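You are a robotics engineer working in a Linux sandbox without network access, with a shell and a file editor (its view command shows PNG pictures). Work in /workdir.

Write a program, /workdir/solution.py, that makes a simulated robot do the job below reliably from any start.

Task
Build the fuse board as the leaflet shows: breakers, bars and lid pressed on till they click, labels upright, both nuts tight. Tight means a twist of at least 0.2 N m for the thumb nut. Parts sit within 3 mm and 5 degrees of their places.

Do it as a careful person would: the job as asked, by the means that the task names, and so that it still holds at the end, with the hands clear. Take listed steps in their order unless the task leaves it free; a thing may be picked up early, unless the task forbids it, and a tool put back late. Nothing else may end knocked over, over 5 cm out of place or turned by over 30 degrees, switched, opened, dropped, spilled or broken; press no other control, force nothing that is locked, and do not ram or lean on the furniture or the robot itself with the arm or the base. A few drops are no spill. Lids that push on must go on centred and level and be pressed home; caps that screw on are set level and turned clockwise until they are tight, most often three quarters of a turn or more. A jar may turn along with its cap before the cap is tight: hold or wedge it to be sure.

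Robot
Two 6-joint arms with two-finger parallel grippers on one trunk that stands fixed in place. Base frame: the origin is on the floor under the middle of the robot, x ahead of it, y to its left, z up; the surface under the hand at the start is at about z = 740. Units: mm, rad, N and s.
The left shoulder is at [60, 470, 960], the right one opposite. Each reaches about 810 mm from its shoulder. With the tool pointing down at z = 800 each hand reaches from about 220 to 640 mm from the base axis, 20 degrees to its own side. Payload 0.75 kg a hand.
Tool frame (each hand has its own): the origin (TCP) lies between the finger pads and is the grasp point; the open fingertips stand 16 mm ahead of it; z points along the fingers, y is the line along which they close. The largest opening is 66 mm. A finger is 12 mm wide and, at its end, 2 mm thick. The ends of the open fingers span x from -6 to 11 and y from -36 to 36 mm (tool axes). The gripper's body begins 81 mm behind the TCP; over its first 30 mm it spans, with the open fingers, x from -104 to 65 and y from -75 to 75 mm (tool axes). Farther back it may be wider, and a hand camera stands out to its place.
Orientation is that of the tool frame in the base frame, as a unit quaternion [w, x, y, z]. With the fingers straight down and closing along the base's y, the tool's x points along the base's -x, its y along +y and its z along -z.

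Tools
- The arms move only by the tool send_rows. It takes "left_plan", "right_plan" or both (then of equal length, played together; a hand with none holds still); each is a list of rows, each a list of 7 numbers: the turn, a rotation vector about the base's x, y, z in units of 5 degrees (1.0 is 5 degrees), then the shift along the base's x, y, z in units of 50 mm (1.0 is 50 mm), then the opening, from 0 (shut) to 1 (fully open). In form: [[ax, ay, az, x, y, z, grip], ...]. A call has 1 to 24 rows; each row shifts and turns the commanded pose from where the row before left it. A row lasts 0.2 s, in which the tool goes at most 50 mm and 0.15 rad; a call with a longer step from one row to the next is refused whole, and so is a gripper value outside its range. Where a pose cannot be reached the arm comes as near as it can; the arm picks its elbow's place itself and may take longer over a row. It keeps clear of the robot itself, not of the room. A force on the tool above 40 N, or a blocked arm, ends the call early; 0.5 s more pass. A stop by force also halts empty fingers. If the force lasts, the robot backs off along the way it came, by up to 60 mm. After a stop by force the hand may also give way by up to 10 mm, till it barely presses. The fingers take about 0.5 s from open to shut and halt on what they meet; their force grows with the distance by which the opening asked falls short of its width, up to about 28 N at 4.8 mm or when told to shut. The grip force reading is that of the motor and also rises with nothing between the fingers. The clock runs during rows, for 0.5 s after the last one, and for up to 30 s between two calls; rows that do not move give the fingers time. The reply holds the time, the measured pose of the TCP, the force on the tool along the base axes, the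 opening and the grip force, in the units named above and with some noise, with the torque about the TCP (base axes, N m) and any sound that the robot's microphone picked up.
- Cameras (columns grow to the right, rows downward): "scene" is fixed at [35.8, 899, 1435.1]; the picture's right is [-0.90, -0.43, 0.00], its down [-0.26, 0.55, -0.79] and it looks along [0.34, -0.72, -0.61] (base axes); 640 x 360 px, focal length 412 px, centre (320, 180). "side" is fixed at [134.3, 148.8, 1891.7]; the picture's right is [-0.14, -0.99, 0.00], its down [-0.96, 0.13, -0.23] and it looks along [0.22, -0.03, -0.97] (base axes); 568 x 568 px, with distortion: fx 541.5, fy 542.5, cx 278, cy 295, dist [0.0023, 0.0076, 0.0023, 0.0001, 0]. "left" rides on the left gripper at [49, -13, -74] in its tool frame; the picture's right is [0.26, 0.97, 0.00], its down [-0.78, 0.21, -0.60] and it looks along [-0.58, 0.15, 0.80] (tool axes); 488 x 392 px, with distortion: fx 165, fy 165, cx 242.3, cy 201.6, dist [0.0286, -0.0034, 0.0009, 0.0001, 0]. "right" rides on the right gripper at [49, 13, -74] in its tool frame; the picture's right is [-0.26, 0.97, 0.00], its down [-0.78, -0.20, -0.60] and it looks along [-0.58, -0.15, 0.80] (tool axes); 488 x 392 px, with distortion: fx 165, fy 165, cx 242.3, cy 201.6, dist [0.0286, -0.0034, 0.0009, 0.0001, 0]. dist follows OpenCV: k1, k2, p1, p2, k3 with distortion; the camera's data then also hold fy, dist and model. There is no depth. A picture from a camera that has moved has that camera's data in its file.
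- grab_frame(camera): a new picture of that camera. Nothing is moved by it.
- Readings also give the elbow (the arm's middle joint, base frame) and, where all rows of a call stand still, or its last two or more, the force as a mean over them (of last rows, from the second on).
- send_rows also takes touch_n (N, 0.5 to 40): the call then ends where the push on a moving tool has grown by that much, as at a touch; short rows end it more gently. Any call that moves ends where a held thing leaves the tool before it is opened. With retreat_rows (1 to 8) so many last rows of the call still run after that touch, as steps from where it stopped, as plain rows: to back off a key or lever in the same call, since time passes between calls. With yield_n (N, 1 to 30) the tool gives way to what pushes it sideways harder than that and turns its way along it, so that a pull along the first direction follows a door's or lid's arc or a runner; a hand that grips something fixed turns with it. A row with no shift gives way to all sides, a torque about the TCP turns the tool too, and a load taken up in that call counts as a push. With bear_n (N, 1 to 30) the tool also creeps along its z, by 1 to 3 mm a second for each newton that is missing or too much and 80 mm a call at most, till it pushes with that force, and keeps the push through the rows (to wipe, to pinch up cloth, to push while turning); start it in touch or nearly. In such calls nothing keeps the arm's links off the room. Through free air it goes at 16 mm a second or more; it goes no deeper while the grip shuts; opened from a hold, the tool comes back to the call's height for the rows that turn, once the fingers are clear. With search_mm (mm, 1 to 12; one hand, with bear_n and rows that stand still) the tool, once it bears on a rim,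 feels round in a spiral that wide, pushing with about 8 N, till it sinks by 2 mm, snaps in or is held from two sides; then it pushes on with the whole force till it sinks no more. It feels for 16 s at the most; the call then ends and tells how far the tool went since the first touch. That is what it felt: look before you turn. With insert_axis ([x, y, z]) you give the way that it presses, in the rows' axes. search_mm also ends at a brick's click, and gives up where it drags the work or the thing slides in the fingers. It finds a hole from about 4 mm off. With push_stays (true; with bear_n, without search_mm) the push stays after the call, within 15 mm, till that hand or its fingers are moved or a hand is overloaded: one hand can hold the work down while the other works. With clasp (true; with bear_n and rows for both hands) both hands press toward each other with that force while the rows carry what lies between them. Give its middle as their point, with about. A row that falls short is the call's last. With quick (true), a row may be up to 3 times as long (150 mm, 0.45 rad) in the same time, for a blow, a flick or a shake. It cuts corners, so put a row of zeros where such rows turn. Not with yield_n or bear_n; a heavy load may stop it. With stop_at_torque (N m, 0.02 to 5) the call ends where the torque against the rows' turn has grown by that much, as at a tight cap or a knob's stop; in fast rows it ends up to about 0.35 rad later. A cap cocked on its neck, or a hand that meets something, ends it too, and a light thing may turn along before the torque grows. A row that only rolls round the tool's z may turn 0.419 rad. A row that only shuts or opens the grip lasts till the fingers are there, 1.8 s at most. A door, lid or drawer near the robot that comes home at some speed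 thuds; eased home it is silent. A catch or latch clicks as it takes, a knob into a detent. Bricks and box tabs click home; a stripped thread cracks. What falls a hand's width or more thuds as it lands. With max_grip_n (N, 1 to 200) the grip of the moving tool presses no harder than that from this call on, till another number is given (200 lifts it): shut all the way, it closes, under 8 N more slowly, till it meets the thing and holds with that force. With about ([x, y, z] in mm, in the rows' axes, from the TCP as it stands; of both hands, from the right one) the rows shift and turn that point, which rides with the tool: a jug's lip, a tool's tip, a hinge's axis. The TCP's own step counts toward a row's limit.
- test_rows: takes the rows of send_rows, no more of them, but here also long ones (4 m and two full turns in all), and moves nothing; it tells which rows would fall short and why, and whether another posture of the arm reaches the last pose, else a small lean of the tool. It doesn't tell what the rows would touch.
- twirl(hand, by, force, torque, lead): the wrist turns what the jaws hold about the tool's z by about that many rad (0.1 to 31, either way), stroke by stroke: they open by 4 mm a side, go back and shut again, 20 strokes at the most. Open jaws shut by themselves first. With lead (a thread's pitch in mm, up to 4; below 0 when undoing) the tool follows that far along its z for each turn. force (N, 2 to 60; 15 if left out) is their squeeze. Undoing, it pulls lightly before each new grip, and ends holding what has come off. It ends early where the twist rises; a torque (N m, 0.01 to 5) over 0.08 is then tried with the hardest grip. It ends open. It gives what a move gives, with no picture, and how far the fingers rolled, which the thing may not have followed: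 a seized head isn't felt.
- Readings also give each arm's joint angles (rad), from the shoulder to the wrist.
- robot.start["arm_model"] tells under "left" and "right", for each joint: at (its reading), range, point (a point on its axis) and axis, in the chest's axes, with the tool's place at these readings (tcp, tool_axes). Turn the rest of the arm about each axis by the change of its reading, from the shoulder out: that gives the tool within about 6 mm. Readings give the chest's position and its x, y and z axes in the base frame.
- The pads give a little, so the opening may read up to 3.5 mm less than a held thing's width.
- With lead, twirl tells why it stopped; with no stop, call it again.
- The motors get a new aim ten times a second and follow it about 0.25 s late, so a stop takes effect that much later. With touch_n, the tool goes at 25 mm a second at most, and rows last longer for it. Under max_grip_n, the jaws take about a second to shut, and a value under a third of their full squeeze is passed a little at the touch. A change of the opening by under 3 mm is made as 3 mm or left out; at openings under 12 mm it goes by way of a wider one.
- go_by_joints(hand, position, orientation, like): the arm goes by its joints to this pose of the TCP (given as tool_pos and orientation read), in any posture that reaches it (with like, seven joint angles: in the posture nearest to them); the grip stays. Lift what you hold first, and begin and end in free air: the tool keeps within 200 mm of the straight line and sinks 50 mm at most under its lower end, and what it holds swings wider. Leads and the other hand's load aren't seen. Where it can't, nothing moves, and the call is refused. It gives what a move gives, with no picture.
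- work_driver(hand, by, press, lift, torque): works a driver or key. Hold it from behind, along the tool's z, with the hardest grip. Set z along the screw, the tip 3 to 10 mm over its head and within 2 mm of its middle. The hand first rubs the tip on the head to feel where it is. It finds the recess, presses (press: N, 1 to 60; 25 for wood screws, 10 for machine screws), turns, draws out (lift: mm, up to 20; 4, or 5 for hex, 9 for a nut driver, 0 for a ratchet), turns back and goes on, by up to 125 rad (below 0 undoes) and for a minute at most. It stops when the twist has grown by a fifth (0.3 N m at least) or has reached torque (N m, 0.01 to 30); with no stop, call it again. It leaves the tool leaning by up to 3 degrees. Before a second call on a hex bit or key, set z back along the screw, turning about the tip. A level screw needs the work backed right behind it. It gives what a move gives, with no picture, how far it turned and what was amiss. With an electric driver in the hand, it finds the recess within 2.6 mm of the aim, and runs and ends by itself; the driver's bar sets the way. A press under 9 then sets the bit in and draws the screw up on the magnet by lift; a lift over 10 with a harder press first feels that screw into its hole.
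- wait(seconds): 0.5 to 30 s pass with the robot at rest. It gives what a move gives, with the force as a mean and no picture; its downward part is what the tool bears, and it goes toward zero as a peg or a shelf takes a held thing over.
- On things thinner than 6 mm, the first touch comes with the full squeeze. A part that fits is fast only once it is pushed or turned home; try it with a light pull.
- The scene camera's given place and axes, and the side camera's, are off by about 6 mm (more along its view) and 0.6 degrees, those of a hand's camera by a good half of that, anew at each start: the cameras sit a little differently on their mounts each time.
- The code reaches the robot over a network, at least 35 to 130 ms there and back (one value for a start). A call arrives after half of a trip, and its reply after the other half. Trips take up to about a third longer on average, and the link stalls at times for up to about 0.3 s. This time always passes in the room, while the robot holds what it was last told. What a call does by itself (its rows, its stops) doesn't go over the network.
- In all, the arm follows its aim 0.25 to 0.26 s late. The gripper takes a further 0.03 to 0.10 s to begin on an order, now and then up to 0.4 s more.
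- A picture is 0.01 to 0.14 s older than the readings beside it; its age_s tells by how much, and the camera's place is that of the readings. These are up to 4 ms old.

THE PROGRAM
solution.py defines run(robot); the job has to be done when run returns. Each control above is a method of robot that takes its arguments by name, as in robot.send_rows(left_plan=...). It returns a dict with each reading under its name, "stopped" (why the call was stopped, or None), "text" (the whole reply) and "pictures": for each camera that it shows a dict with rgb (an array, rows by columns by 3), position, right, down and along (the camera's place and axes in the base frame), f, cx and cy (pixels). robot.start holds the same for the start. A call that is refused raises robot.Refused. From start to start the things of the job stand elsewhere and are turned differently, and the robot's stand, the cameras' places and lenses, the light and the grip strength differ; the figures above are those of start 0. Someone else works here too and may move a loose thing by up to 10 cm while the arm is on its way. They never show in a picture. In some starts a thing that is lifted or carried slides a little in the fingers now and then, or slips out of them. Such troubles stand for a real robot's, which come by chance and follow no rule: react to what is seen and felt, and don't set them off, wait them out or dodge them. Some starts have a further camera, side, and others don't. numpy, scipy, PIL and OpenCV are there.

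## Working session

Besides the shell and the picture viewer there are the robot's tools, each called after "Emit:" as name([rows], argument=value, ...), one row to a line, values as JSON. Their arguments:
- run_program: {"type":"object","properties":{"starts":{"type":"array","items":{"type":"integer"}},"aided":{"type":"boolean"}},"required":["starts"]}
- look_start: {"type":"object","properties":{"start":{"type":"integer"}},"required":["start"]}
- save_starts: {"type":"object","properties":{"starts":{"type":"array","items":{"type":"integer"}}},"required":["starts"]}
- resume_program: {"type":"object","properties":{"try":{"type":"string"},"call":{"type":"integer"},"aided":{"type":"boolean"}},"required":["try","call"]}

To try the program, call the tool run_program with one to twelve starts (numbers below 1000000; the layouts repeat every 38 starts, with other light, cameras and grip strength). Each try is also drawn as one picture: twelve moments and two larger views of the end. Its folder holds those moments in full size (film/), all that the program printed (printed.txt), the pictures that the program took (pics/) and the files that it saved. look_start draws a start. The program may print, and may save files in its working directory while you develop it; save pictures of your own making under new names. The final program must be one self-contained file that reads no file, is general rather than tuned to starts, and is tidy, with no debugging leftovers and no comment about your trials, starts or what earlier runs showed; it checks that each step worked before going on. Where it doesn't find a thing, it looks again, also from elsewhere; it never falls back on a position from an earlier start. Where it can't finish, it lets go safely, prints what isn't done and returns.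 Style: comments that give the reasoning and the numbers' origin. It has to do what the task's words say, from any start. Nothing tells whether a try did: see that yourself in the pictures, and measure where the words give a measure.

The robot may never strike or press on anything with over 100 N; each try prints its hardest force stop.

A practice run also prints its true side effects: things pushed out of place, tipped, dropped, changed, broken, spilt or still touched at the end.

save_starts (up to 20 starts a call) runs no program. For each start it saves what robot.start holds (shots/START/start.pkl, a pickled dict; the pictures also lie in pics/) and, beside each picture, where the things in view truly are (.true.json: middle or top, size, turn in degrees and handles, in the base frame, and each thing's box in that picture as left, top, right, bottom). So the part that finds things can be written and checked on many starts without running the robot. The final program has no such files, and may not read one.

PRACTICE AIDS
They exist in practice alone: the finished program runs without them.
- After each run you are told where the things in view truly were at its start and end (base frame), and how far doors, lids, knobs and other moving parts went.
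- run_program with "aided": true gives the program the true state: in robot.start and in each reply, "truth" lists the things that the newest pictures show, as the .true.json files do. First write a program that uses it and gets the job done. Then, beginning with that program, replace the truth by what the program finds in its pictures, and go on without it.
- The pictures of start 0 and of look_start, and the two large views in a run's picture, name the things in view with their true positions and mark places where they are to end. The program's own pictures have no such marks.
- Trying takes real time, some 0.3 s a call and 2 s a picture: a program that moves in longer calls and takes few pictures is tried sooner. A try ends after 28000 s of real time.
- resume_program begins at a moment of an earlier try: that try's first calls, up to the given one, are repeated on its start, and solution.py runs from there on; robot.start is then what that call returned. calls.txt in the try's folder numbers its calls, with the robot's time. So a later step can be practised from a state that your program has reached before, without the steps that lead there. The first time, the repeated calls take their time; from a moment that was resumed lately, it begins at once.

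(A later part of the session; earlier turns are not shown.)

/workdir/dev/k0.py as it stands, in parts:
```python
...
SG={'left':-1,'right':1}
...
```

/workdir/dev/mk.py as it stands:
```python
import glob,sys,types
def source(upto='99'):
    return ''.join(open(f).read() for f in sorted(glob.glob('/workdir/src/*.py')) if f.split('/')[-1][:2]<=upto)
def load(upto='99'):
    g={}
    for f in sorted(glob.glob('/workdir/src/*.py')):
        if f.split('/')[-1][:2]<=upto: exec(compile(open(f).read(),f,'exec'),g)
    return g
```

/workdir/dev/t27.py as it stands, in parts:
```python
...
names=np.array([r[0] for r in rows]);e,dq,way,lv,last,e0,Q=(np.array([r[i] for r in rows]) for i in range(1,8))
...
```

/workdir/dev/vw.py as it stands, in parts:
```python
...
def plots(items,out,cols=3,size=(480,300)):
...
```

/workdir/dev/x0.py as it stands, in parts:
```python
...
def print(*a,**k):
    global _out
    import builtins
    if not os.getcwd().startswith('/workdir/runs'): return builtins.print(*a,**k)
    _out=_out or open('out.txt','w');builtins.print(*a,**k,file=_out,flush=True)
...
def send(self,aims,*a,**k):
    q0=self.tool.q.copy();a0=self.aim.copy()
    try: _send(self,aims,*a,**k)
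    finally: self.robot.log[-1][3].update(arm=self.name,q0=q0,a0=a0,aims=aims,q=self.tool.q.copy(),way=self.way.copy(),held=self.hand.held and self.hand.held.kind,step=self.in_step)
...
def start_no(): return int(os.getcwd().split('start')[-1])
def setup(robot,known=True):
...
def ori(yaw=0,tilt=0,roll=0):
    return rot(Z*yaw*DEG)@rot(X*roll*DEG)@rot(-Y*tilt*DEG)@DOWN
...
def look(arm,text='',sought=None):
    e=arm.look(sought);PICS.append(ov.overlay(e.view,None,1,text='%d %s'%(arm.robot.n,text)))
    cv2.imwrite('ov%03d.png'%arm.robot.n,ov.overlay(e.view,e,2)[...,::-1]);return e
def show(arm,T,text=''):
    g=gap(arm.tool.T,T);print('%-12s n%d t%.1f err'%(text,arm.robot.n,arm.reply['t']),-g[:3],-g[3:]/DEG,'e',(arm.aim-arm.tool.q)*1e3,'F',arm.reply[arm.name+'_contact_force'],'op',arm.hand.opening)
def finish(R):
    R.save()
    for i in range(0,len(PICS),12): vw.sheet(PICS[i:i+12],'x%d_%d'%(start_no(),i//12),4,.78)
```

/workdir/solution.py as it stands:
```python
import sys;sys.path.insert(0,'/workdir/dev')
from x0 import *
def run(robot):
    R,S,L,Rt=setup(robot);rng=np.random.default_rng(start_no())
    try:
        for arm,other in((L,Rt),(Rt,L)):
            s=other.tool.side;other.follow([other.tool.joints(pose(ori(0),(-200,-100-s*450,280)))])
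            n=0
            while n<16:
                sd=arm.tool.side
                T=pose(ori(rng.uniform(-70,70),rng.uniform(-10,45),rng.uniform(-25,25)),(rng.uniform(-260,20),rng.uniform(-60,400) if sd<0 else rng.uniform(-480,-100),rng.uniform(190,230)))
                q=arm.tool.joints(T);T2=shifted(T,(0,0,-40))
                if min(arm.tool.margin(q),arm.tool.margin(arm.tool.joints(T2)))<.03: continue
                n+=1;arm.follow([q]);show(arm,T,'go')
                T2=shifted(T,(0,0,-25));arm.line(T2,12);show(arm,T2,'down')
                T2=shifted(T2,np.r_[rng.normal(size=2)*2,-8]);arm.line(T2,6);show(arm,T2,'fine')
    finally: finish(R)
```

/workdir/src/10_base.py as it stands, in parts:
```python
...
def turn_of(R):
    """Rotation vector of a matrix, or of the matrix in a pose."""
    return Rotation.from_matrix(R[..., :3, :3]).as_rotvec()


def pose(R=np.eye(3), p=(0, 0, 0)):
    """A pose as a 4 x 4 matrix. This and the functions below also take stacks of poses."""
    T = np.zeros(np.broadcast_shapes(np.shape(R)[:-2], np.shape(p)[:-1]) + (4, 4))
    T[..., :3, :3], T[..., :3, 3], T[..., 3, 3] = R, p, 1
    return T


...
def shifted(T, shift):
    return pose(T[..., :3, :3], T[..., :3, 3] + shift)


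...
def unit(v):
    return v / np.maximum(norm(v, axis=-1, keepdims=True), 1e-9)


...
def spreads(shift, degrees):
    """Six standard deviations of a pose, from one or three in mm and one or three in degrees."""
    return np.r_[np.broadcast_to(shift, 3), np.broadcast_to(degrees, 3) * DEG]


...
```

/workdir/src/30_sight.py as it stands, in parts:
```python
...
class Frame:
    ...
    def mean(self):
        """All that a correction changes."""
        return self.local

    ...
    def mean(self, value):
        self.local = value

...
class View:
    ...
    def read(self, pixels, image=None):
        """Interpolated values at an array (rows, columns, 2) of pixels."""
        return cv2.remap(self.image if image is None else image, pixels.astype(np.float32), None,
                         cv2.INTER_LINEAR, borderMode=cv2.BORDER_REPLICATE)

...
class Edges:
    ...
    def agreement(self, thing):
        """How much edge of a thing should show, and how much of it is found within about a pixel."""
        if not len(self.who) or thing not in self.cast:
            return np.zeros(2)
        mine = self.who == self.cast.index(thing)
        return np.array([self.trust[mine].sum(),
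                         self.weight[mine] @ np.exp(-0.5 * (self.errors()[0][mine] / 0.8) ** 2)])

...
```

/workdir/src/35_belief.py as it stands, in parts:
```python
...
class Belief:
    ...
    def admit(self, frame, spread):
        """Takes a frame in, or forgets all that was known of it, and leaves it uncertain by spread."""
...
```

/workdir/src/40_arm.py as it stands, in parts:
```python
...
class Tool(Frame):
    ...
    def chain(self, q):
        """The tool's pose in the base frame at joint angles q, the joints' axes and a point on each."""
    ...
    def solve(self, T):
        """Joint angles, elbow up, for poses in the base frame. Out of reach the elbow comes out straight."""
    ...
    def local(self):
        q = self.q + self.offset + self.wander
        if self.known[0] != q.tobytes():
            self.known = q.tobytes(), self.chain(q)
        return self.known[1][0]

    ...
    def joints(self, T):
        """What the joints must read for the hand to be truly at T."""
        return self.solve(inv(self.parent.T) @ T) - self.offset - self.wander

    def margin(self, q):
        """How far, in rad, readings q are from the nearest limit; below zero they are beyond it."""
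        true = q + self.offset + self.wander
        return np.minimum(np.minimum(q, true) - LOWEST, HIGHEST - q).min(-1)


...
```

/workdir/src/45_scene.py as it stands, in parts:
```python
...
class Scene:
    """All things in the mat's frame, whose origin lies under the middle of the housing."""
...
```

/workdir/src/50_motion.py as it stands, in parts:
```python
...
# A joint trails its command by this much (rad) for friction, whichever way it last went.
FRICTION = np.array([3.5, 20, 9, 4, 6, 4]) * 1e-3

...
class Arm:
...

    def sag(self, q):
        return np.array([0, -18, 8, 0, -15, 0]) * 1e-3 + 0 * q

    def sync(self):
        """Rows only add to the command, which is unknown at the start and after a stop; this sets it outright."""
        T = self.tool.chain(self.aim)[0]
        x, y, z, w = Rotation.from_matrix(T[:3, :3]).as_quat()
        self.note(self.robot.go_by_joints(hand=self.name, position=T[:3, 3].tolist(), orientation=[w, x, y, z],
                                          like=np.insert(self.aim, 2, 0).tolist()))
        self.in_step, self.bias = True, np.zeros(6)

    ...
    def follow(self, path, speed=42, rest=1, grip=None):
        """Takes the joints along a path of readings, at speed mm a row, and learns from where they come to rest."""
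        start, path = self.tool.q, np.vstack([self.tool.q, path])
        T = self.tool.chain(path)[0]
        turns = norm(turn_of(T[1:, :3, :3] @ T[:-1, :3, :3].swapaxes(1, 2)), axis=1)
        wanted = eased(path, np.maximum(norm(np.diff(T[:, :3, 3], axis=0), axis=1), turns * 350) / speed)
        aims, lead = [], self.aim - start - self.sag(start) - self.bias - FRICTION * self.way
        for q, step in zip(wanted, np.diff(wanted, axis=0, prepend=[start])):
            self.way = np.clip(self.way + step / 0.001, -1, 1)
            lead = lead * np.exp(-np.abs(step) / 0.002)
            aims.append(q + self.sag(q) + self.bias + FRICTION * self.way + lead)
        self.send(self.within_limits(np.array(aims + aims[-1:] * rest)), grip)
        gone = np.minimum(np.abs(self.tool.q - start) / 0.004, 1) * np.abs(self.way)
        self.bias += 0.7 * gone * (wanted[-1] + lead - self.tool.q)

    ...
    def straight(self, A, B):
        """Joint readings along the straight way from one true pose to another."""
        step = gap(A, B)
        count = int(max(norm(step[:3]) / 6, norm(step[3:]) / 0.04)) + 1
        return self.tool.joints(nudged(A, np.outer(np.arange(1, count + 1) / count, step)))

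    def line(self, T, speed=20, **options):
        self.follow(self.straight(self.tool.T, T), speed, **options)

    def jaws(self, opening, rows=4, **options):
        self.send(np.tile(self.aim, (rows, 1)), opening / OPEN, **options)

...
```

View /workdir/v/a.png

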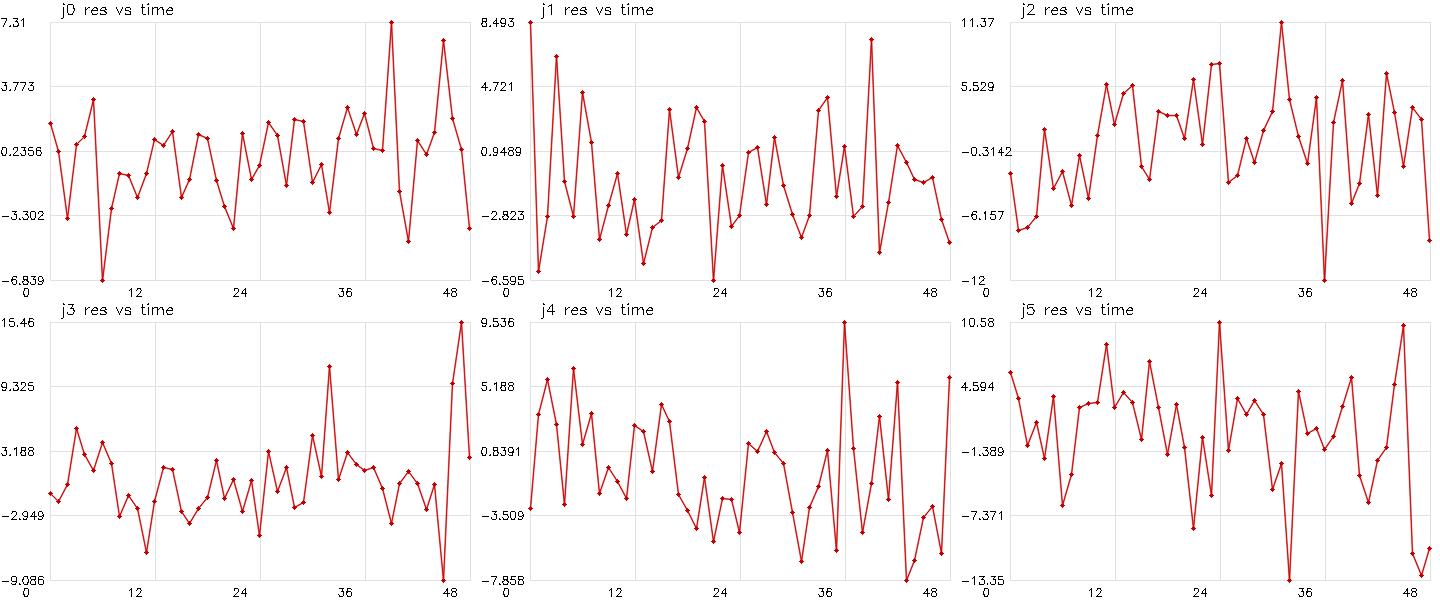

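```bash
cd /workdir; cat >> dev/t27.py <<'EOF'
print('----')
C=[];D=[]
for i in range(len(Q)):
    t=S.hands['left' if names[i][-1]=='l' else 'right'].tool
    C.append(gap(t.chain(Q[i])[0],t.chain(Q[i]+RES[i]*1e-3)[0]));D.append(gap(t.chain(Q[i]-dq[i]*1e-3)[0],t.chain(Q[i])[0]))
C=np.array(C)*[1,1,1,1e3,1e3,1e3];D=np.array(D);kind=np.where(norm(D[:,:3],axis=1)>45,0,np.where(norm(D[:,:3],axis=1)>17,1,2))
for k in range(3): print(k,(kind==k).sum(),C[kind==k].mean(0),C[kind==k].std(0).round(2).tolist())
print(np.corrcoef(C.T).round(2)*100)
for k in (1,2):
    i=np.flatnonzero(kind==k);i=i[i>0];print(k,[np.corrcoef(C[i,a],C[i-1,a])[0,1].round(2).item() for a in range(6)])
vw.plots([('xy',[(C[kind==k,0],C[kind==k,1]) for k in range(3)],False),('xz',[(C[kind==k,0],C[kind==k,2]) for k in range(3)],False),('rx ry',[(C[kind==k,3],C[kind==k,4]) for k in range(3)],False)],'a',size=(480,420))
EOF
python dev/t27.py | sed -n '/----/,$p'
```

```text
----
0 135 [ 0.  -0.   0.  -0.3  0.2  0.4] [1.11, 1.07, 1.46, 2.77, 3.25, 2.48]
1 128 [ 0.1  0.2 -0.1 -0.1  0.4  0.7] [0.93, 0.88, 1.16, 2.53, 2.91, 3.12]
2 129 [-0.   0.3  0.3  0.2 -1.2  0.9] [0.85, 0.8, 1.37, 3.08, 3.64, 3.08]
[[100.  -9.   4.   1. -28.   2.]
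 [ -9. 100.   4.  13.  -5.  13.]
 [  4.   4. 100.   7. -50.  -3.]
 [  1.  13.   7. 100.  -2.   8.]
 [-28.  -5. -50.  -2. 100.   3.]
 [  2.  13.  -3.   8.   3. 100.]]
1 [0.51, 0.38, 0.16, 0.15, 0.14, 0.13]
2 [0.63, 0.45, 0.27, 0.32, 0.33, 0.33]
```

View /workdir/v/a.png

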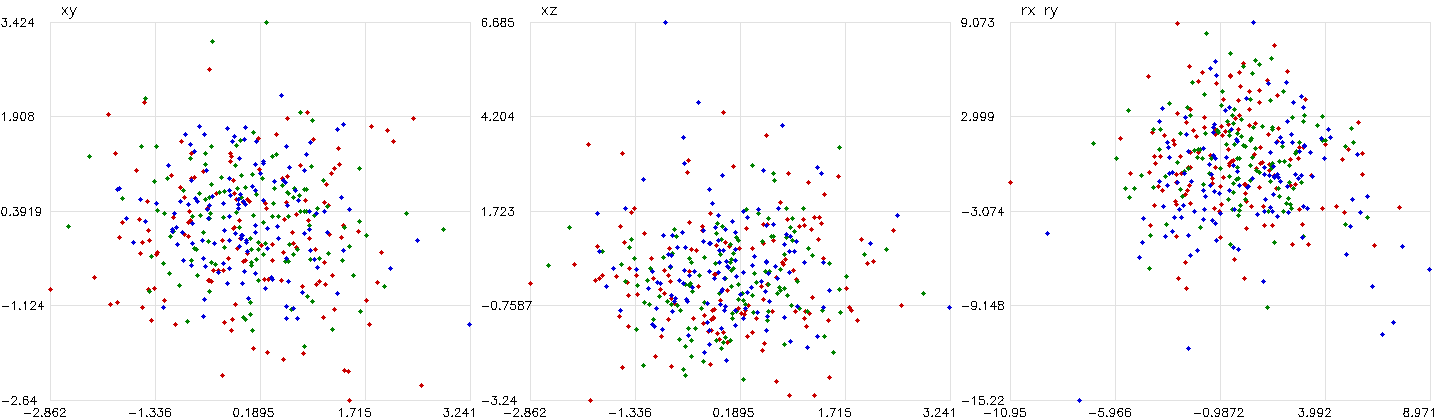

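```bash
cd /workdir; cat runs/005_start0/solution.py | head -40; cat > dev/t28.py <<'EOF'
import sys,pickle;sys.path[:0]=['/workdir/dev']
from k0 import *;import vw
items=[]
for run in('005_start0','005_start1'):
    L=pickle.load(open(f'/workdir/runs/{run}/log.pkl','rb'));M=[(c,r) for k,c,r in L if k=='move']
    for h in SG:
        m=[i for i in range(1,len(M)) if np.abs(M[i][0][h]-M[i-1][0][h]).max()>0]
        if len(m)<10: continue
        i=np.arange(m[0],m[-1]+1)[:70];c=np.array([M[k][0][h][:3,3] for k in i]);p=np.array([M[k][1][h+'_tool_pos'] for k in i])
        for a in range(3): items.append((run+h+'xyz'[a],[(i[2:],c[2:,a]),(i[2:],p[2:,a])]))
vw.plots(items[:6],'a')
EOF
python dev/t28.py
```

```text
import sys,os;sys.path.insert(0,'/workdir/dev')
from k0 import *
def run(robot):
    d=Dev(robot);t0=time.time();print('begin',t0)
    d.move('right',[450,-250,950],ori(0));d.move('left',[500,170,900],ori(-90))
    def both(row,n=1):
        r=robot.send_rows(left_plan=[list(row)+[1]]*n,right_plan=[list(row)+[1]]*n)
        for h in SG: d.cmd[h]=T_(rot(np.radians(np.array(row[:3])*5*n))@d.cmd[h][:3,:3],d.cmd[h][:3,3]+np.array(row[3:6])*50*n)
        d.log.append(('move',{k:v.copy() for k,v in d.cmd.items()},r))
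    for k in range(5): both([0]*6,1 if k<3 else 15)
    axes=(3,5,1) if os.getcwd().endswith('0') else (4,0,2)
    for a in axes:
        u=np.zeros(6);u[a]=2/50 if a>2 else .1
        for s,n in((1,8),(-1,14),(1,10)):
            for k in range(n): both(u*s)
        both([0]*6,15)
    d.save();print('end',time.time(),d.log[-1][2]['t'])
```

View /workdir/v/a.png

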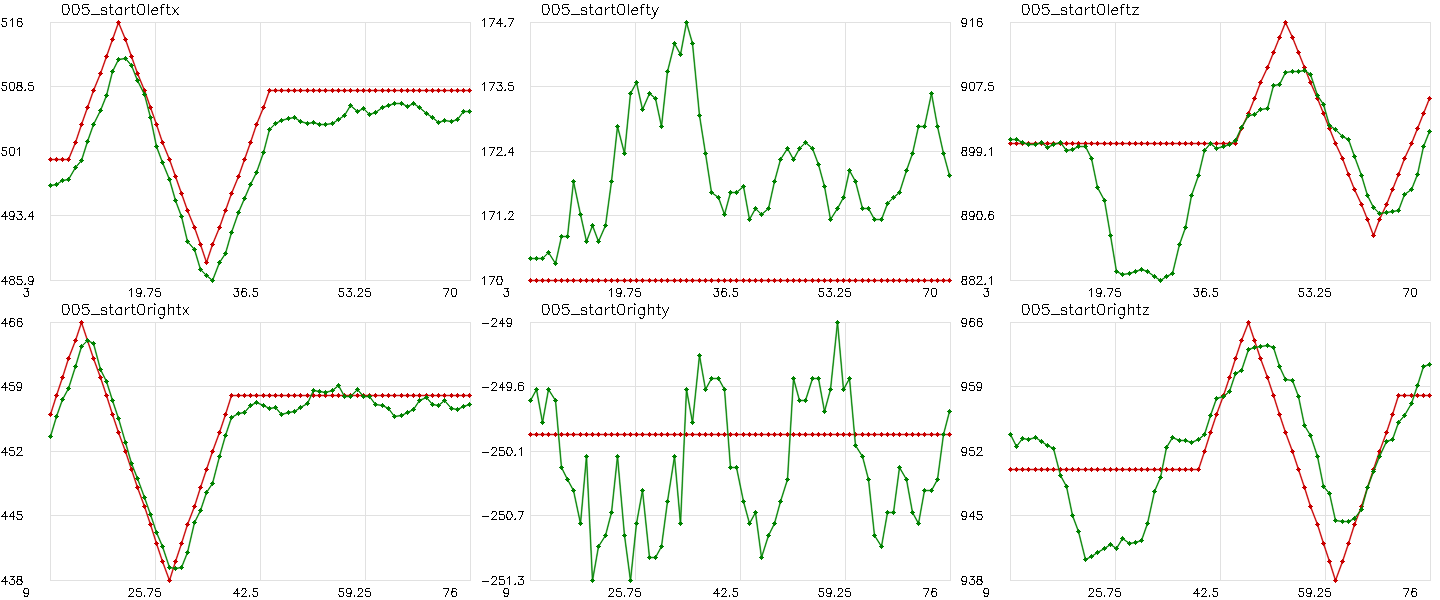

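```bash
cd /workdir; cat > dev/t29.py <<'EOF'
import sys,glob;sys.path[:0]=['/workdir/dev']
from x0 import *
E=[];TAU=[]
for f in sorted(glob.glob('/workdir/runs/007*/log.pkl')):
    S=Scene()
    for name,kw,r,x in pickle.load(open(f,'rb')):
        if not x: continue
        h=x['arm'];t=S.hands[h].tool;q=x['q'];T,ax,pt=t.chain(q)
        F=np.array(r[h+'_contact_force']);M=np.array(r[h+'_wrist_torque'])
        TAU.append([ax[j]@(np.cross((T[:3,3]-pt[j])/1e3,F)+M) for j in range(6)]);E.append((x['aims'][-1]-q)*1e3)
E=np.array(E);TAU=np.array(TAU)
vw.plots([('j%d tau vs e'%j,[(E[:,j],TAU[:,j])],False) for j in range(6)],'a')
for j in range(6): print(j,np.polyfit(E[:,j]/1e3,TAU[:,j],1))
EOF
python dev/t29.py
```

```text
0 [-38.1  -0. ]
1 [-34.   -1.1]
2 [-218.2   -1. ]
3 [ 8.4 -0. ]
4 [49.7  0.1]
5 [0.8 0. ]
```

View /workdir/v/a.png

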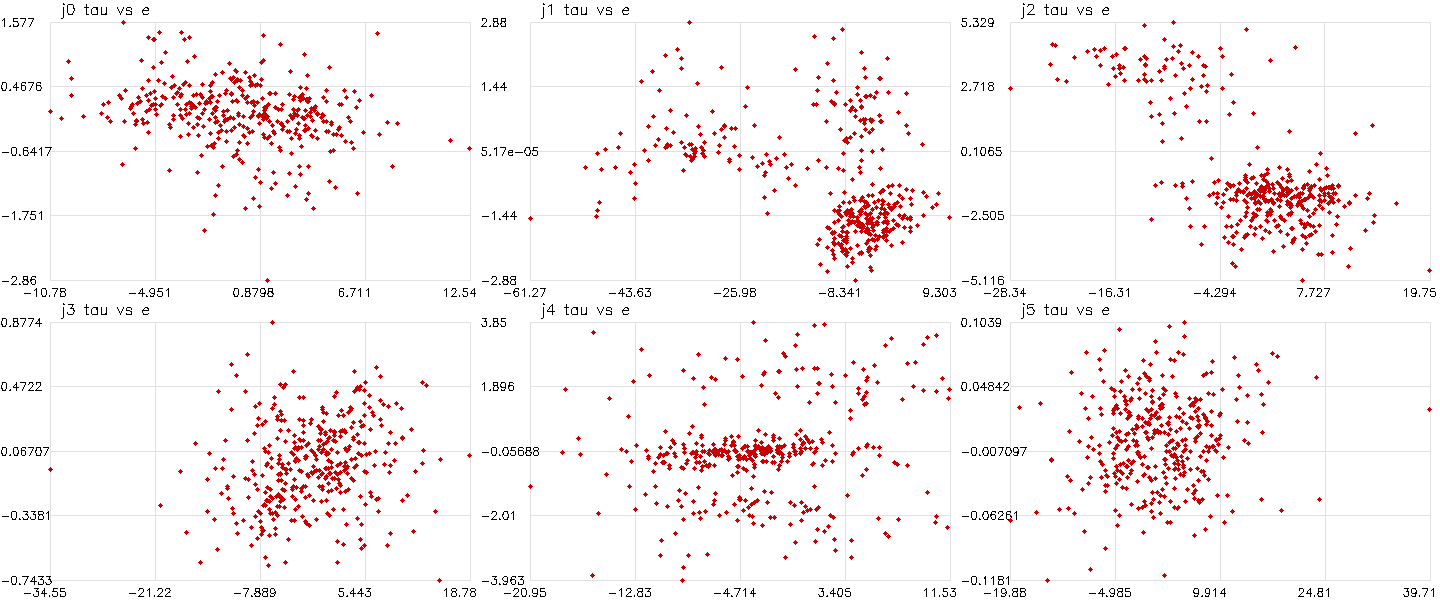

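```bash
cd /workdir; python - <<'EOF'
s=open('src/50_motion.py').read()
s=s.replace("FRICTION = np.array([3.5, 20, 9, 4, 6, 4]) * 1e-3","FRICTION = np.array([2.8, 17, 7, 2.6, 4, 3.9]) * 1e-3")
old=s[s.index("    def sag(self"):s.index("    def sync(")]
s=s.replace(old,'''    def sag(self, q):
        """What the arm's weight takes off each joint, as measured: in mrad, by levers in units of 100 mm."""
        T, axes, points = self.tool.chain(q)
        lever = lambda joint, point: np.cross(point - points[joint], -Z) @ axes[joint] / 100
        elbow, wrist, tip = points[2], points[3], T[:3, 3]
        return 1e-3 * np.array([0, -27.9 - 11 * lever(1, elbow) + 5.3 * lever(1, wrist), 11.8 - 5.8 * lever(2, wrist),
                                -4 * lever(3, tip), -0.5 - 3.1 * lever(4, tip), 1])

''')
s=s.replace("lead = lead * np.exp(-np.abs(step) / 0.002)","lead = lead * np.where(np.abs(step) > 0.0005, 0.8, 1) * (np.abs(self.way + way) > 0.5)")
s=s.replace("            self.way = np.clip(self.way + step / 0.001, -1, 1)\n","            self.way = np.clip(self.way + step / 0.001, -1, 1)\n")
s=s.replace("        aims, lead = [], self.aim","        aims, way, lead = [], self.way, self.aim")
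s=s.replace("self.bias += 0.7 * gone","self.bias += 0.15 * gone")
open('src/50_motion.py','w').write(s)
EOF
cat >> dev/x0.py <<'EOF'
def find(S,kind,near):
    return min((t for t in S.parts if t.kind==kind),key=lambda t:norm(t.T[:2,3]-near))
def pinch(point,axis,toward,deep=12):
    "tool pose whose fingertips reach deep-16.. point is where the pads hold"
    y=unit(np.array(axis,float));z=unit(toward-y*(y@toward));R=np.c_[np.cross(y,z),y,z]
    return pose(R,np.array(point)-R@(2,0,deep))
def choose(arm,pairs,point,axis,leans=range(0,61,5),prefer=None,deep=10):
    "pairs: part poses that must be reachable; least lean about the closing axis"
    best=[]
    for lean in leans:
        for sg in(1,-1):
            for fl in(1,-1):
                G=pinch(point,np.array(axis)*fl,rot(unit(np.array(axis,float))*lean*sg*DEG)@(pairs[0][:3,:3].T@-Z),deep)
                m=min(arm.tool.margin(arm.tool.joints(shifted(P@G,Z*h))) for P in pairs for h in(0,45))
                if m>.02: best.append((lean-10*((pairs[-1]@G)[2,0]<0)+abs(arm.tool.joints(pairs[-1]@G)[5]),lean*sg,fl,G))
    best.sort(key=lambda b:b[0]);print('grasp',best[0][1:3]);return best[0][3]
def go(arm,T,high=170,grip=None):
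    if not arm.in_step: arm.sync()
    A=arm.tool.T;up=lambda T:shifted(T,Z*max(0,high-T[2,3]))
    def ok(T):
        while arm.tool.margin(arm.tool.joints(T))<0: T=shifted(T,-Z*5)
        return T
    a,b=ok(up(A)),ok(up(T));qa,qb=arm.tool.joints(a),arm.tool.joints(b)
    arm.follow(np.vstack([arm.straight(A,a),np.linspace(qa,qb,12),arm.straight(b,T)]),grip=grip)
def park(arm):
    s=arm.tool.side;go(arm,pose(ori(0),(-200,-100-s*450,230)),230)
def pick(arm,part,G,width,high=170):
    S=arm.scene
    go(arm,shifted(part.T@G,Z*45),high,grip=min(1,(width+18)/OPEN));look(arm,'hover '+part.kind)
    arm.line(shifted(part.T@G,Z*20),12);look(arm,'near');T=part.T@G
    arm.line(T,8);show(arm,T,'at grasp');look(arm,'at');print('   truly',gap(part.T@G,arm.tool.T)*[1,1,1,57,57,57])
    arm.jaws(0);print('   opening',arm.hand.opening,arm.reply[arm.name+'_grasp_force'])
    part.local,part.parent=inv(arm.tool.T)@part.T,arm.tool;arm.hand.held=part;S.belief.admit(part,spreads(2,4))
    arm.line(shifted(arm.tool.T,Z*45),15);e=look(arm,'lifted');print('   in hand',gap(inv(G),part.local)*[1,1,1,57,57,57],e.agreement(part),arm.hand.opening)
def tell(arm,part,seat,text):
    g=gap(seat,part.T);print('%-8s n%d part off seat'%(text,arm.robot.n),g[:3],g[3:]/DEG,'e',(arm.aim-arm.tool.q)*1e3,'F',arm.reply[arm.name+'_contact_force'],'op',arm.hand.opening)
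def bring(arm,part,seat,entry,off=(0,0,0),high=170):
    at=lambda h:shifted(seat,Z*h+off)@inv(part.local)
    go(arm,at(entry+25),high);look(arm,'over');tell(arm,part,seat,'over')
    arm.line(at(entry+8),10);look(arm,'near');tell(arm,part,seat,'near')
    arm.line(at(entry+3),5);look(arm,'nearer');tell(arm,part,seat,'nearer')
    arm.line(at(0),6);look(arm,'down');tell(arm,part,seat,'down')
def push(arm,part,seat,steps=6,mm=5):
    for k in range(steps):
        T=shifted(arm.tool.chain(arm.aim)[0],-Z*mm);arm.send(np.linspace(arm.aim,arm.tool.solve(T),3)[1:]);tell(arm,part,seat,'push%d'%k)
        if 'click' in arm.reply['text'] or arm.reply[arm.name+'_contact_force'][2]>30: break
    look(arm,'pushed');tell(arm,part,seat,'pushed')
def release(arm,part,seat,width):
    S=arm.scene;arm.follow([arm.tool.q]) 
    arm.send(np.linspace(arm.aim,arm.tool.q+arm.sag(arm.tool.q),3)[1:]);arm.way[:]=0
    arm.jaws(min(OPEN,width+12));part.local,part.parent=part.T,S.bench;arm.hand.held=None;S.belief.admit(part,spreads(2,3))
    arm.line(shifted(arm.tool.T,Z*45),12);e=look(arm,'left');tell(arm,part,seat,'left');print('  ',e.agreement(part))
def slot(n,w=1): return pose(p=(0,81-18*(n-1)-9*(w-1),FLOOR))
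EOF
cat > solution.py <<'EOF'
import sys;sys.path.insert(0,'/workdir/dev')
from x0 import *
def e_bar(R,S,L,Rt):
    park(Rt);p=find(S,'neutral',(0,0));seat=pose(p=(SOCKET_X,48,FLOOR))
    G=choose(L,[p.T,seat],(0,0,21),Y);pick(L,p,G,55.5);bring(L,p,seat,9);push(L,p,seat);release(L,p,seat,55.5)
    for near in((-244,180),(-240,87)):
        g=find(S,'grommet',near);print(g.T)
        for yaw in(0,90,-90):
            go(L,pose(ori(yaw),g.middle+Z*35),60);look(L,'grommet')
def e_breaker(R,S,L,Rt):
    go(L,pose(ori(0),(-200,350,230)),230)
    p=find(S,'green',(-62,-275));mid=pose(rot(Z*0),(-125,-125,0));mid=pose(rot(Z*0),(-160,-130,0))
    G=choose(Rt,[p.T,mid],(0,0,56),X);pick(Rt,p,G,44);bring(Rt,p,mid,0);release(Rt,p,mid,44);park(Rt)
    seat=slot(5);G=choose(L,[p.T,seat],(0,0,56),X);pick(L,p,G,44);bring(L,p,seat,8);push(L,p,seat);release(L,p,seat,44)
def e_comb(R,S,L,Rt):
    park(Rt);p=find(S,'comb',(0,0));seat=pose(p=(TROUGH_X,0,TROUGH_FLOOR))
    G=choose(L,[p.T,seat],(0,73,15),X);pick(L,p,G,10);bring(L,p,seat,9);push(L,p,seat);release(L,p,seat,10)
def e_sleeve(R,S,L,Rt):
    park(Rt);p=find(S,'sleeve',(-245,-104));p.local=pose(p=p.local[:3,3]);seat=pose(p=(0,122,BOSS_TOP))
    G=choose(L,[p.T,seat],(0,0,30),Y);pick(L,p,G,16);bring(L,p,seat,STUD_TOP-BOSS_TOP);push(L,p,seat,3);release(L,p,seat,16)
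    go(L,pose(ori(0),(-120,230,30)),100,grip=0);L.line(pose(ori(0),(-120,230,16)),6)
    for k in range(8):
        T=shifted(L.tool.chain(L.aim)[0],-Z*5);L.send(np.linspace(L.aim,L.tool.solve(T),3)[1:]);show(L,pose(ori(0),(-120,230,16)),'mat%d'%k)
        if L.reply['left_contact_force'][2]>30: break
    L.line(shifted(L.tool.T,Z*60))
def run(robot):
    R,S,L,Rt=setup(robot)
    try: {0:e_bar,38:e_breaker,76:e_comb,114:e_sleeve}[start_no()](R,S,L,Rt)
    except Exception:
        import traceback;print(traceback.format_exc())
    finally: finish(R)
EOF
python - <<'EOF'
import sys;sys.path.insert(0,'/workdir/dev')
from x0 import *
o=pickle.load(open('/workdir/dev/st3.pkl','rb'))[1];H=o[-1][1]
for k,T,_,_ in o: print(k,(inv(H)@T)[:3,3],turn_of(inv(H)@T)/DEG)
EOF
```

```text
blue [ -61.8 -364.6    0.1] [-0. -0. -0.]
blue [  48.  -204.9    0. ] [-0. -0. -0.]
green [ -61.8 -319.8    0. ] [-0. -0.  0.]
green [ -61.9 -274.8    0. ] [-0. -0.  0.]
cover [ 76.3 376.9  -0.1] [ 0.   0.  81.9]
orange [  47.9 -264.8    0. ] [-0.  -0.   0.2]
main [ 116.2 -411.9   16.4] [-78.  -53.5  53.7]
trip [-284.   -33.9    7.4] [-68.4  49.8 -64.1]
blank [ -64.3 -220.5    7.7] [-89.7  -7.    6.9]
neutral [-196.8  -70.     0. ] [-0.  -0.   0.1]
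earth [-168.4 -330.6    6.8] [ 55.4  77.  -55.7]
grommet [-137.8 -183.9   -0.3] [ -0.3   0.4 102.5]
grommet [-243.7  179.6   -1.7] [-119.5   13.4  122. ]
grommet [-239.4   87.5   -2.5] [  15.5  -20.6 -106.5]
orange [  62.9 -265.     7.3] [89.3 -6.5 -6.5]
comb [-147.9  -39.9    0. ] [-0. -0. 17.]
lid [-177.9  350.4   -0.1] [ -0.    0.  172.7]
sleeve [-228.6 -183.8    0. ] [-0.  -0.   0.9]
sleeve [-244.6 -104.    -8. ] [-0. -0. 16.]
nut [-220.6 -317.9    0. ] [-0.  -0.  -0.1]
housing [0. 0. 0.] [0. 0. 0.]
```

Emit:
run_program(starts=[0,38,76,114])

```text
start 0: the program ran to its end; ended at 67 s after 46 calls; force stops 0; side effects: none; picture: runs/008_start0/film.png
truly, at the start (base frame, mm): cable grommet middle [286.0, 189.0, 756.0], turned 162.0 degrees; cable grommet middle [276.0, 282.0, 746.0], turned 77.0 degrees; cable grommet middle [392.0, -84.0, 759.0], turned -167.0 degrees; spacer sleeve middle [301.0, -84.0, 768.0], turned 64.0 degrees; spacer sleeve middle [285.0, -4.0, 760.0], turned 105.0 degrees; front cover middle [607.0, 478.0, 773.0], turned -8.0 degrees; neutral bar middle [333.0, 30.0, 765.0], turned -90.0 degrees; earth bar middle [367.0, -247.0, 755.0], turned 18.0 degrees; main switch middle [611.0, -299.0, 766.0], turned -118.0 degrees; trip switch middle [281.0, 76.0, 763.0], turned 180.0 degrees; orange breaker middle [578.0, -165.0, 786.0], turned -90.0 degrees; blue breaker middle [468.0, -265.0, 786.0], turned -90.0 degrees; blue breaker middle [578.0, -105.0, 786.0], turned -90.0 degrees; green breaker middle [468.0, -220.0, 786.0], turned -90.0 degrees; green breaker middle [468.0, -175.0, 786.0], turned -90.0 degrees; blanking module middle [460.0, -88.0, 757.0], turned 96.0 degrees
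truly, at the end (base frame, mm): cable grommet middle [287.0, 189.0, 756.0], turned 162.0 degrees; cable grommet middle [276.0, 282.0, 746.0], turned 77.0 degrees; cable grommet middle [392.0, -84.0, 759.0], turned -167.0 degrees; spacer sleeve middle [301.0, -84.0, 768.0], turned 64.0 degrees; spacer sleeve middle [285.0, -4.0, 760.0], turned 105.0 degrees; front cover middle [608.0, 478.0, 773.0], turned -8.0 degrees; neutral bar middle [595.0, 147.0, 769.0], turned -90.0 degrees; earth bar middle [367.0, -247.0, 755.0], turned 18.0 degrees; main switch middle [611.0, -299.0, 766.0], turned -117.0 degrees; trip switch middle [281.0, 76.0, 763.0], turned 180.0 degrees; orange breaker middle [578.0, -165.0, 786.0], turned -90.0 degrees; blue breaker middle [468.0, -265.0, 786.0], turned -90.0 degrees; blue breaker middle [578.0, -105.0, 786.0], turned -90.0 degrees; green breaker middle [468.0, -220.0, 786.0], turned -90.0 degrees; green breaker middle [468.0, -175.0, 786.0], turned -90.0 degrees; blanking module middle [461.0, -88.0, 757.0], turned 95.0 degrees

start 38: the program ran to its end; ended at 68 s after 55 calls; force stops 0; side effects: none; picture: runs/008_start38/film.png
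truly, at the start (base frame, mm): cable grommet middle [286.0, 189.0, 756.0], turned 162.0 degrees; cable grommet middle [276.0, 282.0, 746.0], turned 77.0 degrees; cable grommet middle [392.0, -84.0, 759.0], turned -167.0 degrees; spacer sleeve middle [301.0, -84.0, 768.0], turned 64.0 degrees; spacer sleeve middle [285.0, -4.0, 760.0], turned 105.0 degrees; front cover middle [607.0, 478.0, 773.0], turned -8.0 degrees; neutral bar middle [333.0, 30.0, 765.0], turned -90.0 degrees; earth bar middle [367.0, -247.0, 755.0], turned 18.0 degrees; main switch middle [611.0, -299.0, 766.0], turned -118.0 degrees; trip switch middle [281.0, 76.0, 763.0], turned 180.0 degrees; orange breaker middle [578.0, -165.0, 786.0], turned -90.0 degrees; blue breaker middle [468.0, -265.0, 786.0], turned -90.0 degrees; blue breaker middle [578.0, -105.0, 786.0], turned -90.0 degrees; green breaker middle [468.0, -220.0, 786.0], turned -90.0 degrees; green breaker middle [468.0, -175.0, 786.0], turned -90.0 degrees; blanking module middle [460.0, -88.0, 757.0], turned 96.0 degrees
truly, at the end (base frame, mm): cable grommet middle [286.0, 189.0, 756.0], turned 162.0 degrees; cable grommet middle [276.0, 282.0, 746.0], turned 77.0 degrees; cable grommet middle [392.0, -84.0, 759.0], turned -167.0 degrees; spacer sleeve middle [301.0, -84.0, 768.0], turned 64.0 degrees; spacer sleeve middle [285.0, -4.0, 760.0], turned 105.0 degrees; front cover middle [607.0, 478.0, 773.0], turned -8.0 degrees; neutral bar middle [333.0, 30.0, 765.0], turned -90.0 degrees; earth bar middle [367.0, -247.0, 755.0], turned 18.0 degrees; main switch middle [611.0, -299.0, 766.0], turned -117.0 degrees; trip switch middle [281.0, 76.0, 763.0], turned 180.0 degrees; orange breaker middle [578.0, -165.0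, 786.0], turned -90.0 degrees; blue breaker middle [468.0, -265.0, 786.0], turned -90.0 degrees; blue breaker middle [578.0, -105.0, 786.0], turned -90.0 degrees; green breaker middle [468.0, -220.0, 786.0], turned -90.0 degrees; green breaker middle [531.0, 105.0, 790.0], turned -90.0 degrees; blanking module middle [461.0, -88.0, 757.0], turned 96.0 degrees

start 76: the program ran to its end; ended at 33 s after 30 calls; force stops 0; side effects: none; picture: runs/008_start76/film.png
truly, at the start (base frame, mm): cable grommet middle [286.0, 189.0, 756.0], turned 162.0 degrees; cable grommet middle [276.0, 282.0, 746.0], turned 77.0 degrees; cable grommet middle [392.0, -84.0, 759.0], turned -167.0 degrees; spacer sleeve middle [301.0, -84.0, 768.0], turned 64.0 degrees; spacer sleeve middle [285.0, -4.0, 760.0], turned 105.0 degrees; front cover middle [607.0, 478.0, 773.0], turned -8.0 degrees; neutral bar middle [333.0, 30.0, 765.0], turned -90.0 degrees; earth bar middle [367.0, -247.0, 755.0], turned 18.0 degrees; main switch middle [611.0, -299.0, 766.0], turned -118.0 degrees; trip switch middle [281.0, 76.0, 763.0], turned 180.0 degrees; orange breaker middle [578.0, -165.0, 786.0], turned -90.0 degrees; blue breaker middle [468.0, -265.0, 786.0], turned -90.0 degrees; blue breaker middle [578.0, -105.0, 786.0], turned -90.0 degrees; green breaker middle [468.0, -220.0, 786.0], turned -90.0 degrees; green breaker middle [468.0, -175.0, 786.0], turned -90.0 degrees; blanking module middle [460.0, -88.0, 757.0], turned 96.0 degrees
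truly, at the end (base frame, mm): cable grommet middle [286.0, 189.0, 756.0], turned 162.0 degrees; cable grommet middle [276.0, 282.0, 746.0], turned 77.0 degrees; cable grommet middle [392.0, -84.0, 759.0], turned -167.0 degrees; spacer sleeve middle [301.0, -84.0, 768.0], turned 64.0 degrees; spacer sleeve middle [285.0, -4.0, 760.0], turned 105.0 degrees; front cover middle [607.0, 478.0, 773.0], turned -8.0 degrees; neutral bar middle [333.0, 30.0, 765.0], turned -90.0 degrees; earth bar middle [367.0, -247.0, 755.0], turned 18.0 degrees; main switch middle [611.0, -299.0, 766.0], turned -117.0 degrees; trip switch middle [281.0, 76.0, 763.0], turned 180.0 degrees; orange breaker middle [578.0, -165.0, 786.0], turned -90.0 degrees; blue breaker middle [468.0, -265.0, 786.0], turned -90.0 degrees; blue breaker middle [578.0, -105.0, 786.0], turned -90.0 degrees; green breaker middle [468.0, -220.0, 786.0], turned -90.0 degrees; green breaker middle [468.0, -175.0, 786.0], turned -90.0 degrees; blanking module middle [461.0, -88.0, 757.0], turned 96.0 degrees

start 114: the program ran to its end; ended at 41 s after 34 calls; force stops 1, the hardest at 40 N; side effects: fb board is still touched; picture: runs/008_start114/film.png
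truly, at the start (base frame, mm): cable grommet middle [286.0, 189.0, 756.0], turned 162.0 degrees; cable grommet middle [276.0, 282.0, 746.0], turned 77.0 degrees; cable grommet middle [392.0, -84.0, 759.0], turned -167.0 degrees; spacer sleeve middle [301.0, -84.0, 768.0], turned 64.0 degrees; spacer sleeve middle [285.0, -4.0, 760.0], turned 105.0 degrees; front cover middle [607.0, 478.0, 773.0], turned -8.0 degrees; neutral bar middle [333.0, 30.0, 765.0], turned -90.0 degrees; earth bar middle [367.0, -247.0, 755.0], turned 18.0 degrees; main switch middle [611.0, -299.0, 766.0], turned -118.0 degrees; trip switch middle [281.0, 76.0, 763.0], turned 180.0 degrees; orange breaker middle [578.0, -165.0, 786.0], turned -90.0 degrees; blue breaker middle [468.0, -265.0, 786.0], turned -90.0 degrees; blue breaker middle [578.0, -105.0, 786.0], turned -90.0 degrees; green breaker middle [468.0, -220.0, 786.0], turned -90.0 degrees; green breaker middle [468.0, -175.0, 786.0], turned -90.0 degrees; blanking module middle [460.0, -88.0, 757.0], turned 96.0 degrees
truly, at the end (base frame, mm): cable grommet middle [286.0, 189.0, 756.0], turned 162.0 degrees; cable grommet middle [276.0, 282.0, 746.0], turned 77.0 degrees; cable grommet middle [392.0, -84.0, 759.0], turned -167.0 degrees; spacer sleeve middle [301.0, -84.0, 768.0], turned 64.0 degrees; spacer sleeve middle [531.0, 222.0, 788.0], turned 101.0 degrees; front cover middle [607.0, 478.0, 773.0], turned -8.0 degrees; neutral bar middle [333.0, 30.0, 765.0], turned -90.0 degrees; earth bar middle [367.0, -247.0, 755.0], turned 18.0 degrees; main switch middle [611.0, -299.0, 766.0], turned -118.0 degrees; trip switch middle [281.0, 76.0, 763.0], turned 180.0 degrees; orange breaker middle [578.0, -165.0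, 786.0], turned -90.0 degrees; blue breaker middle [468.0, -265.0, 786.0], turned -90.0 degrees; blue breaker middle [578.0, -105.0, 786.0], turned -90.0 degrees; green breaker middle [468.0, -220.0, 786.0], turned -90.0 degrees; green breaker middle [468.0, -175.0, 786.0], turned -90.0 degrees; blanking module middle [461.0, -88.0, 757.0], turned 96.0 degrees
```

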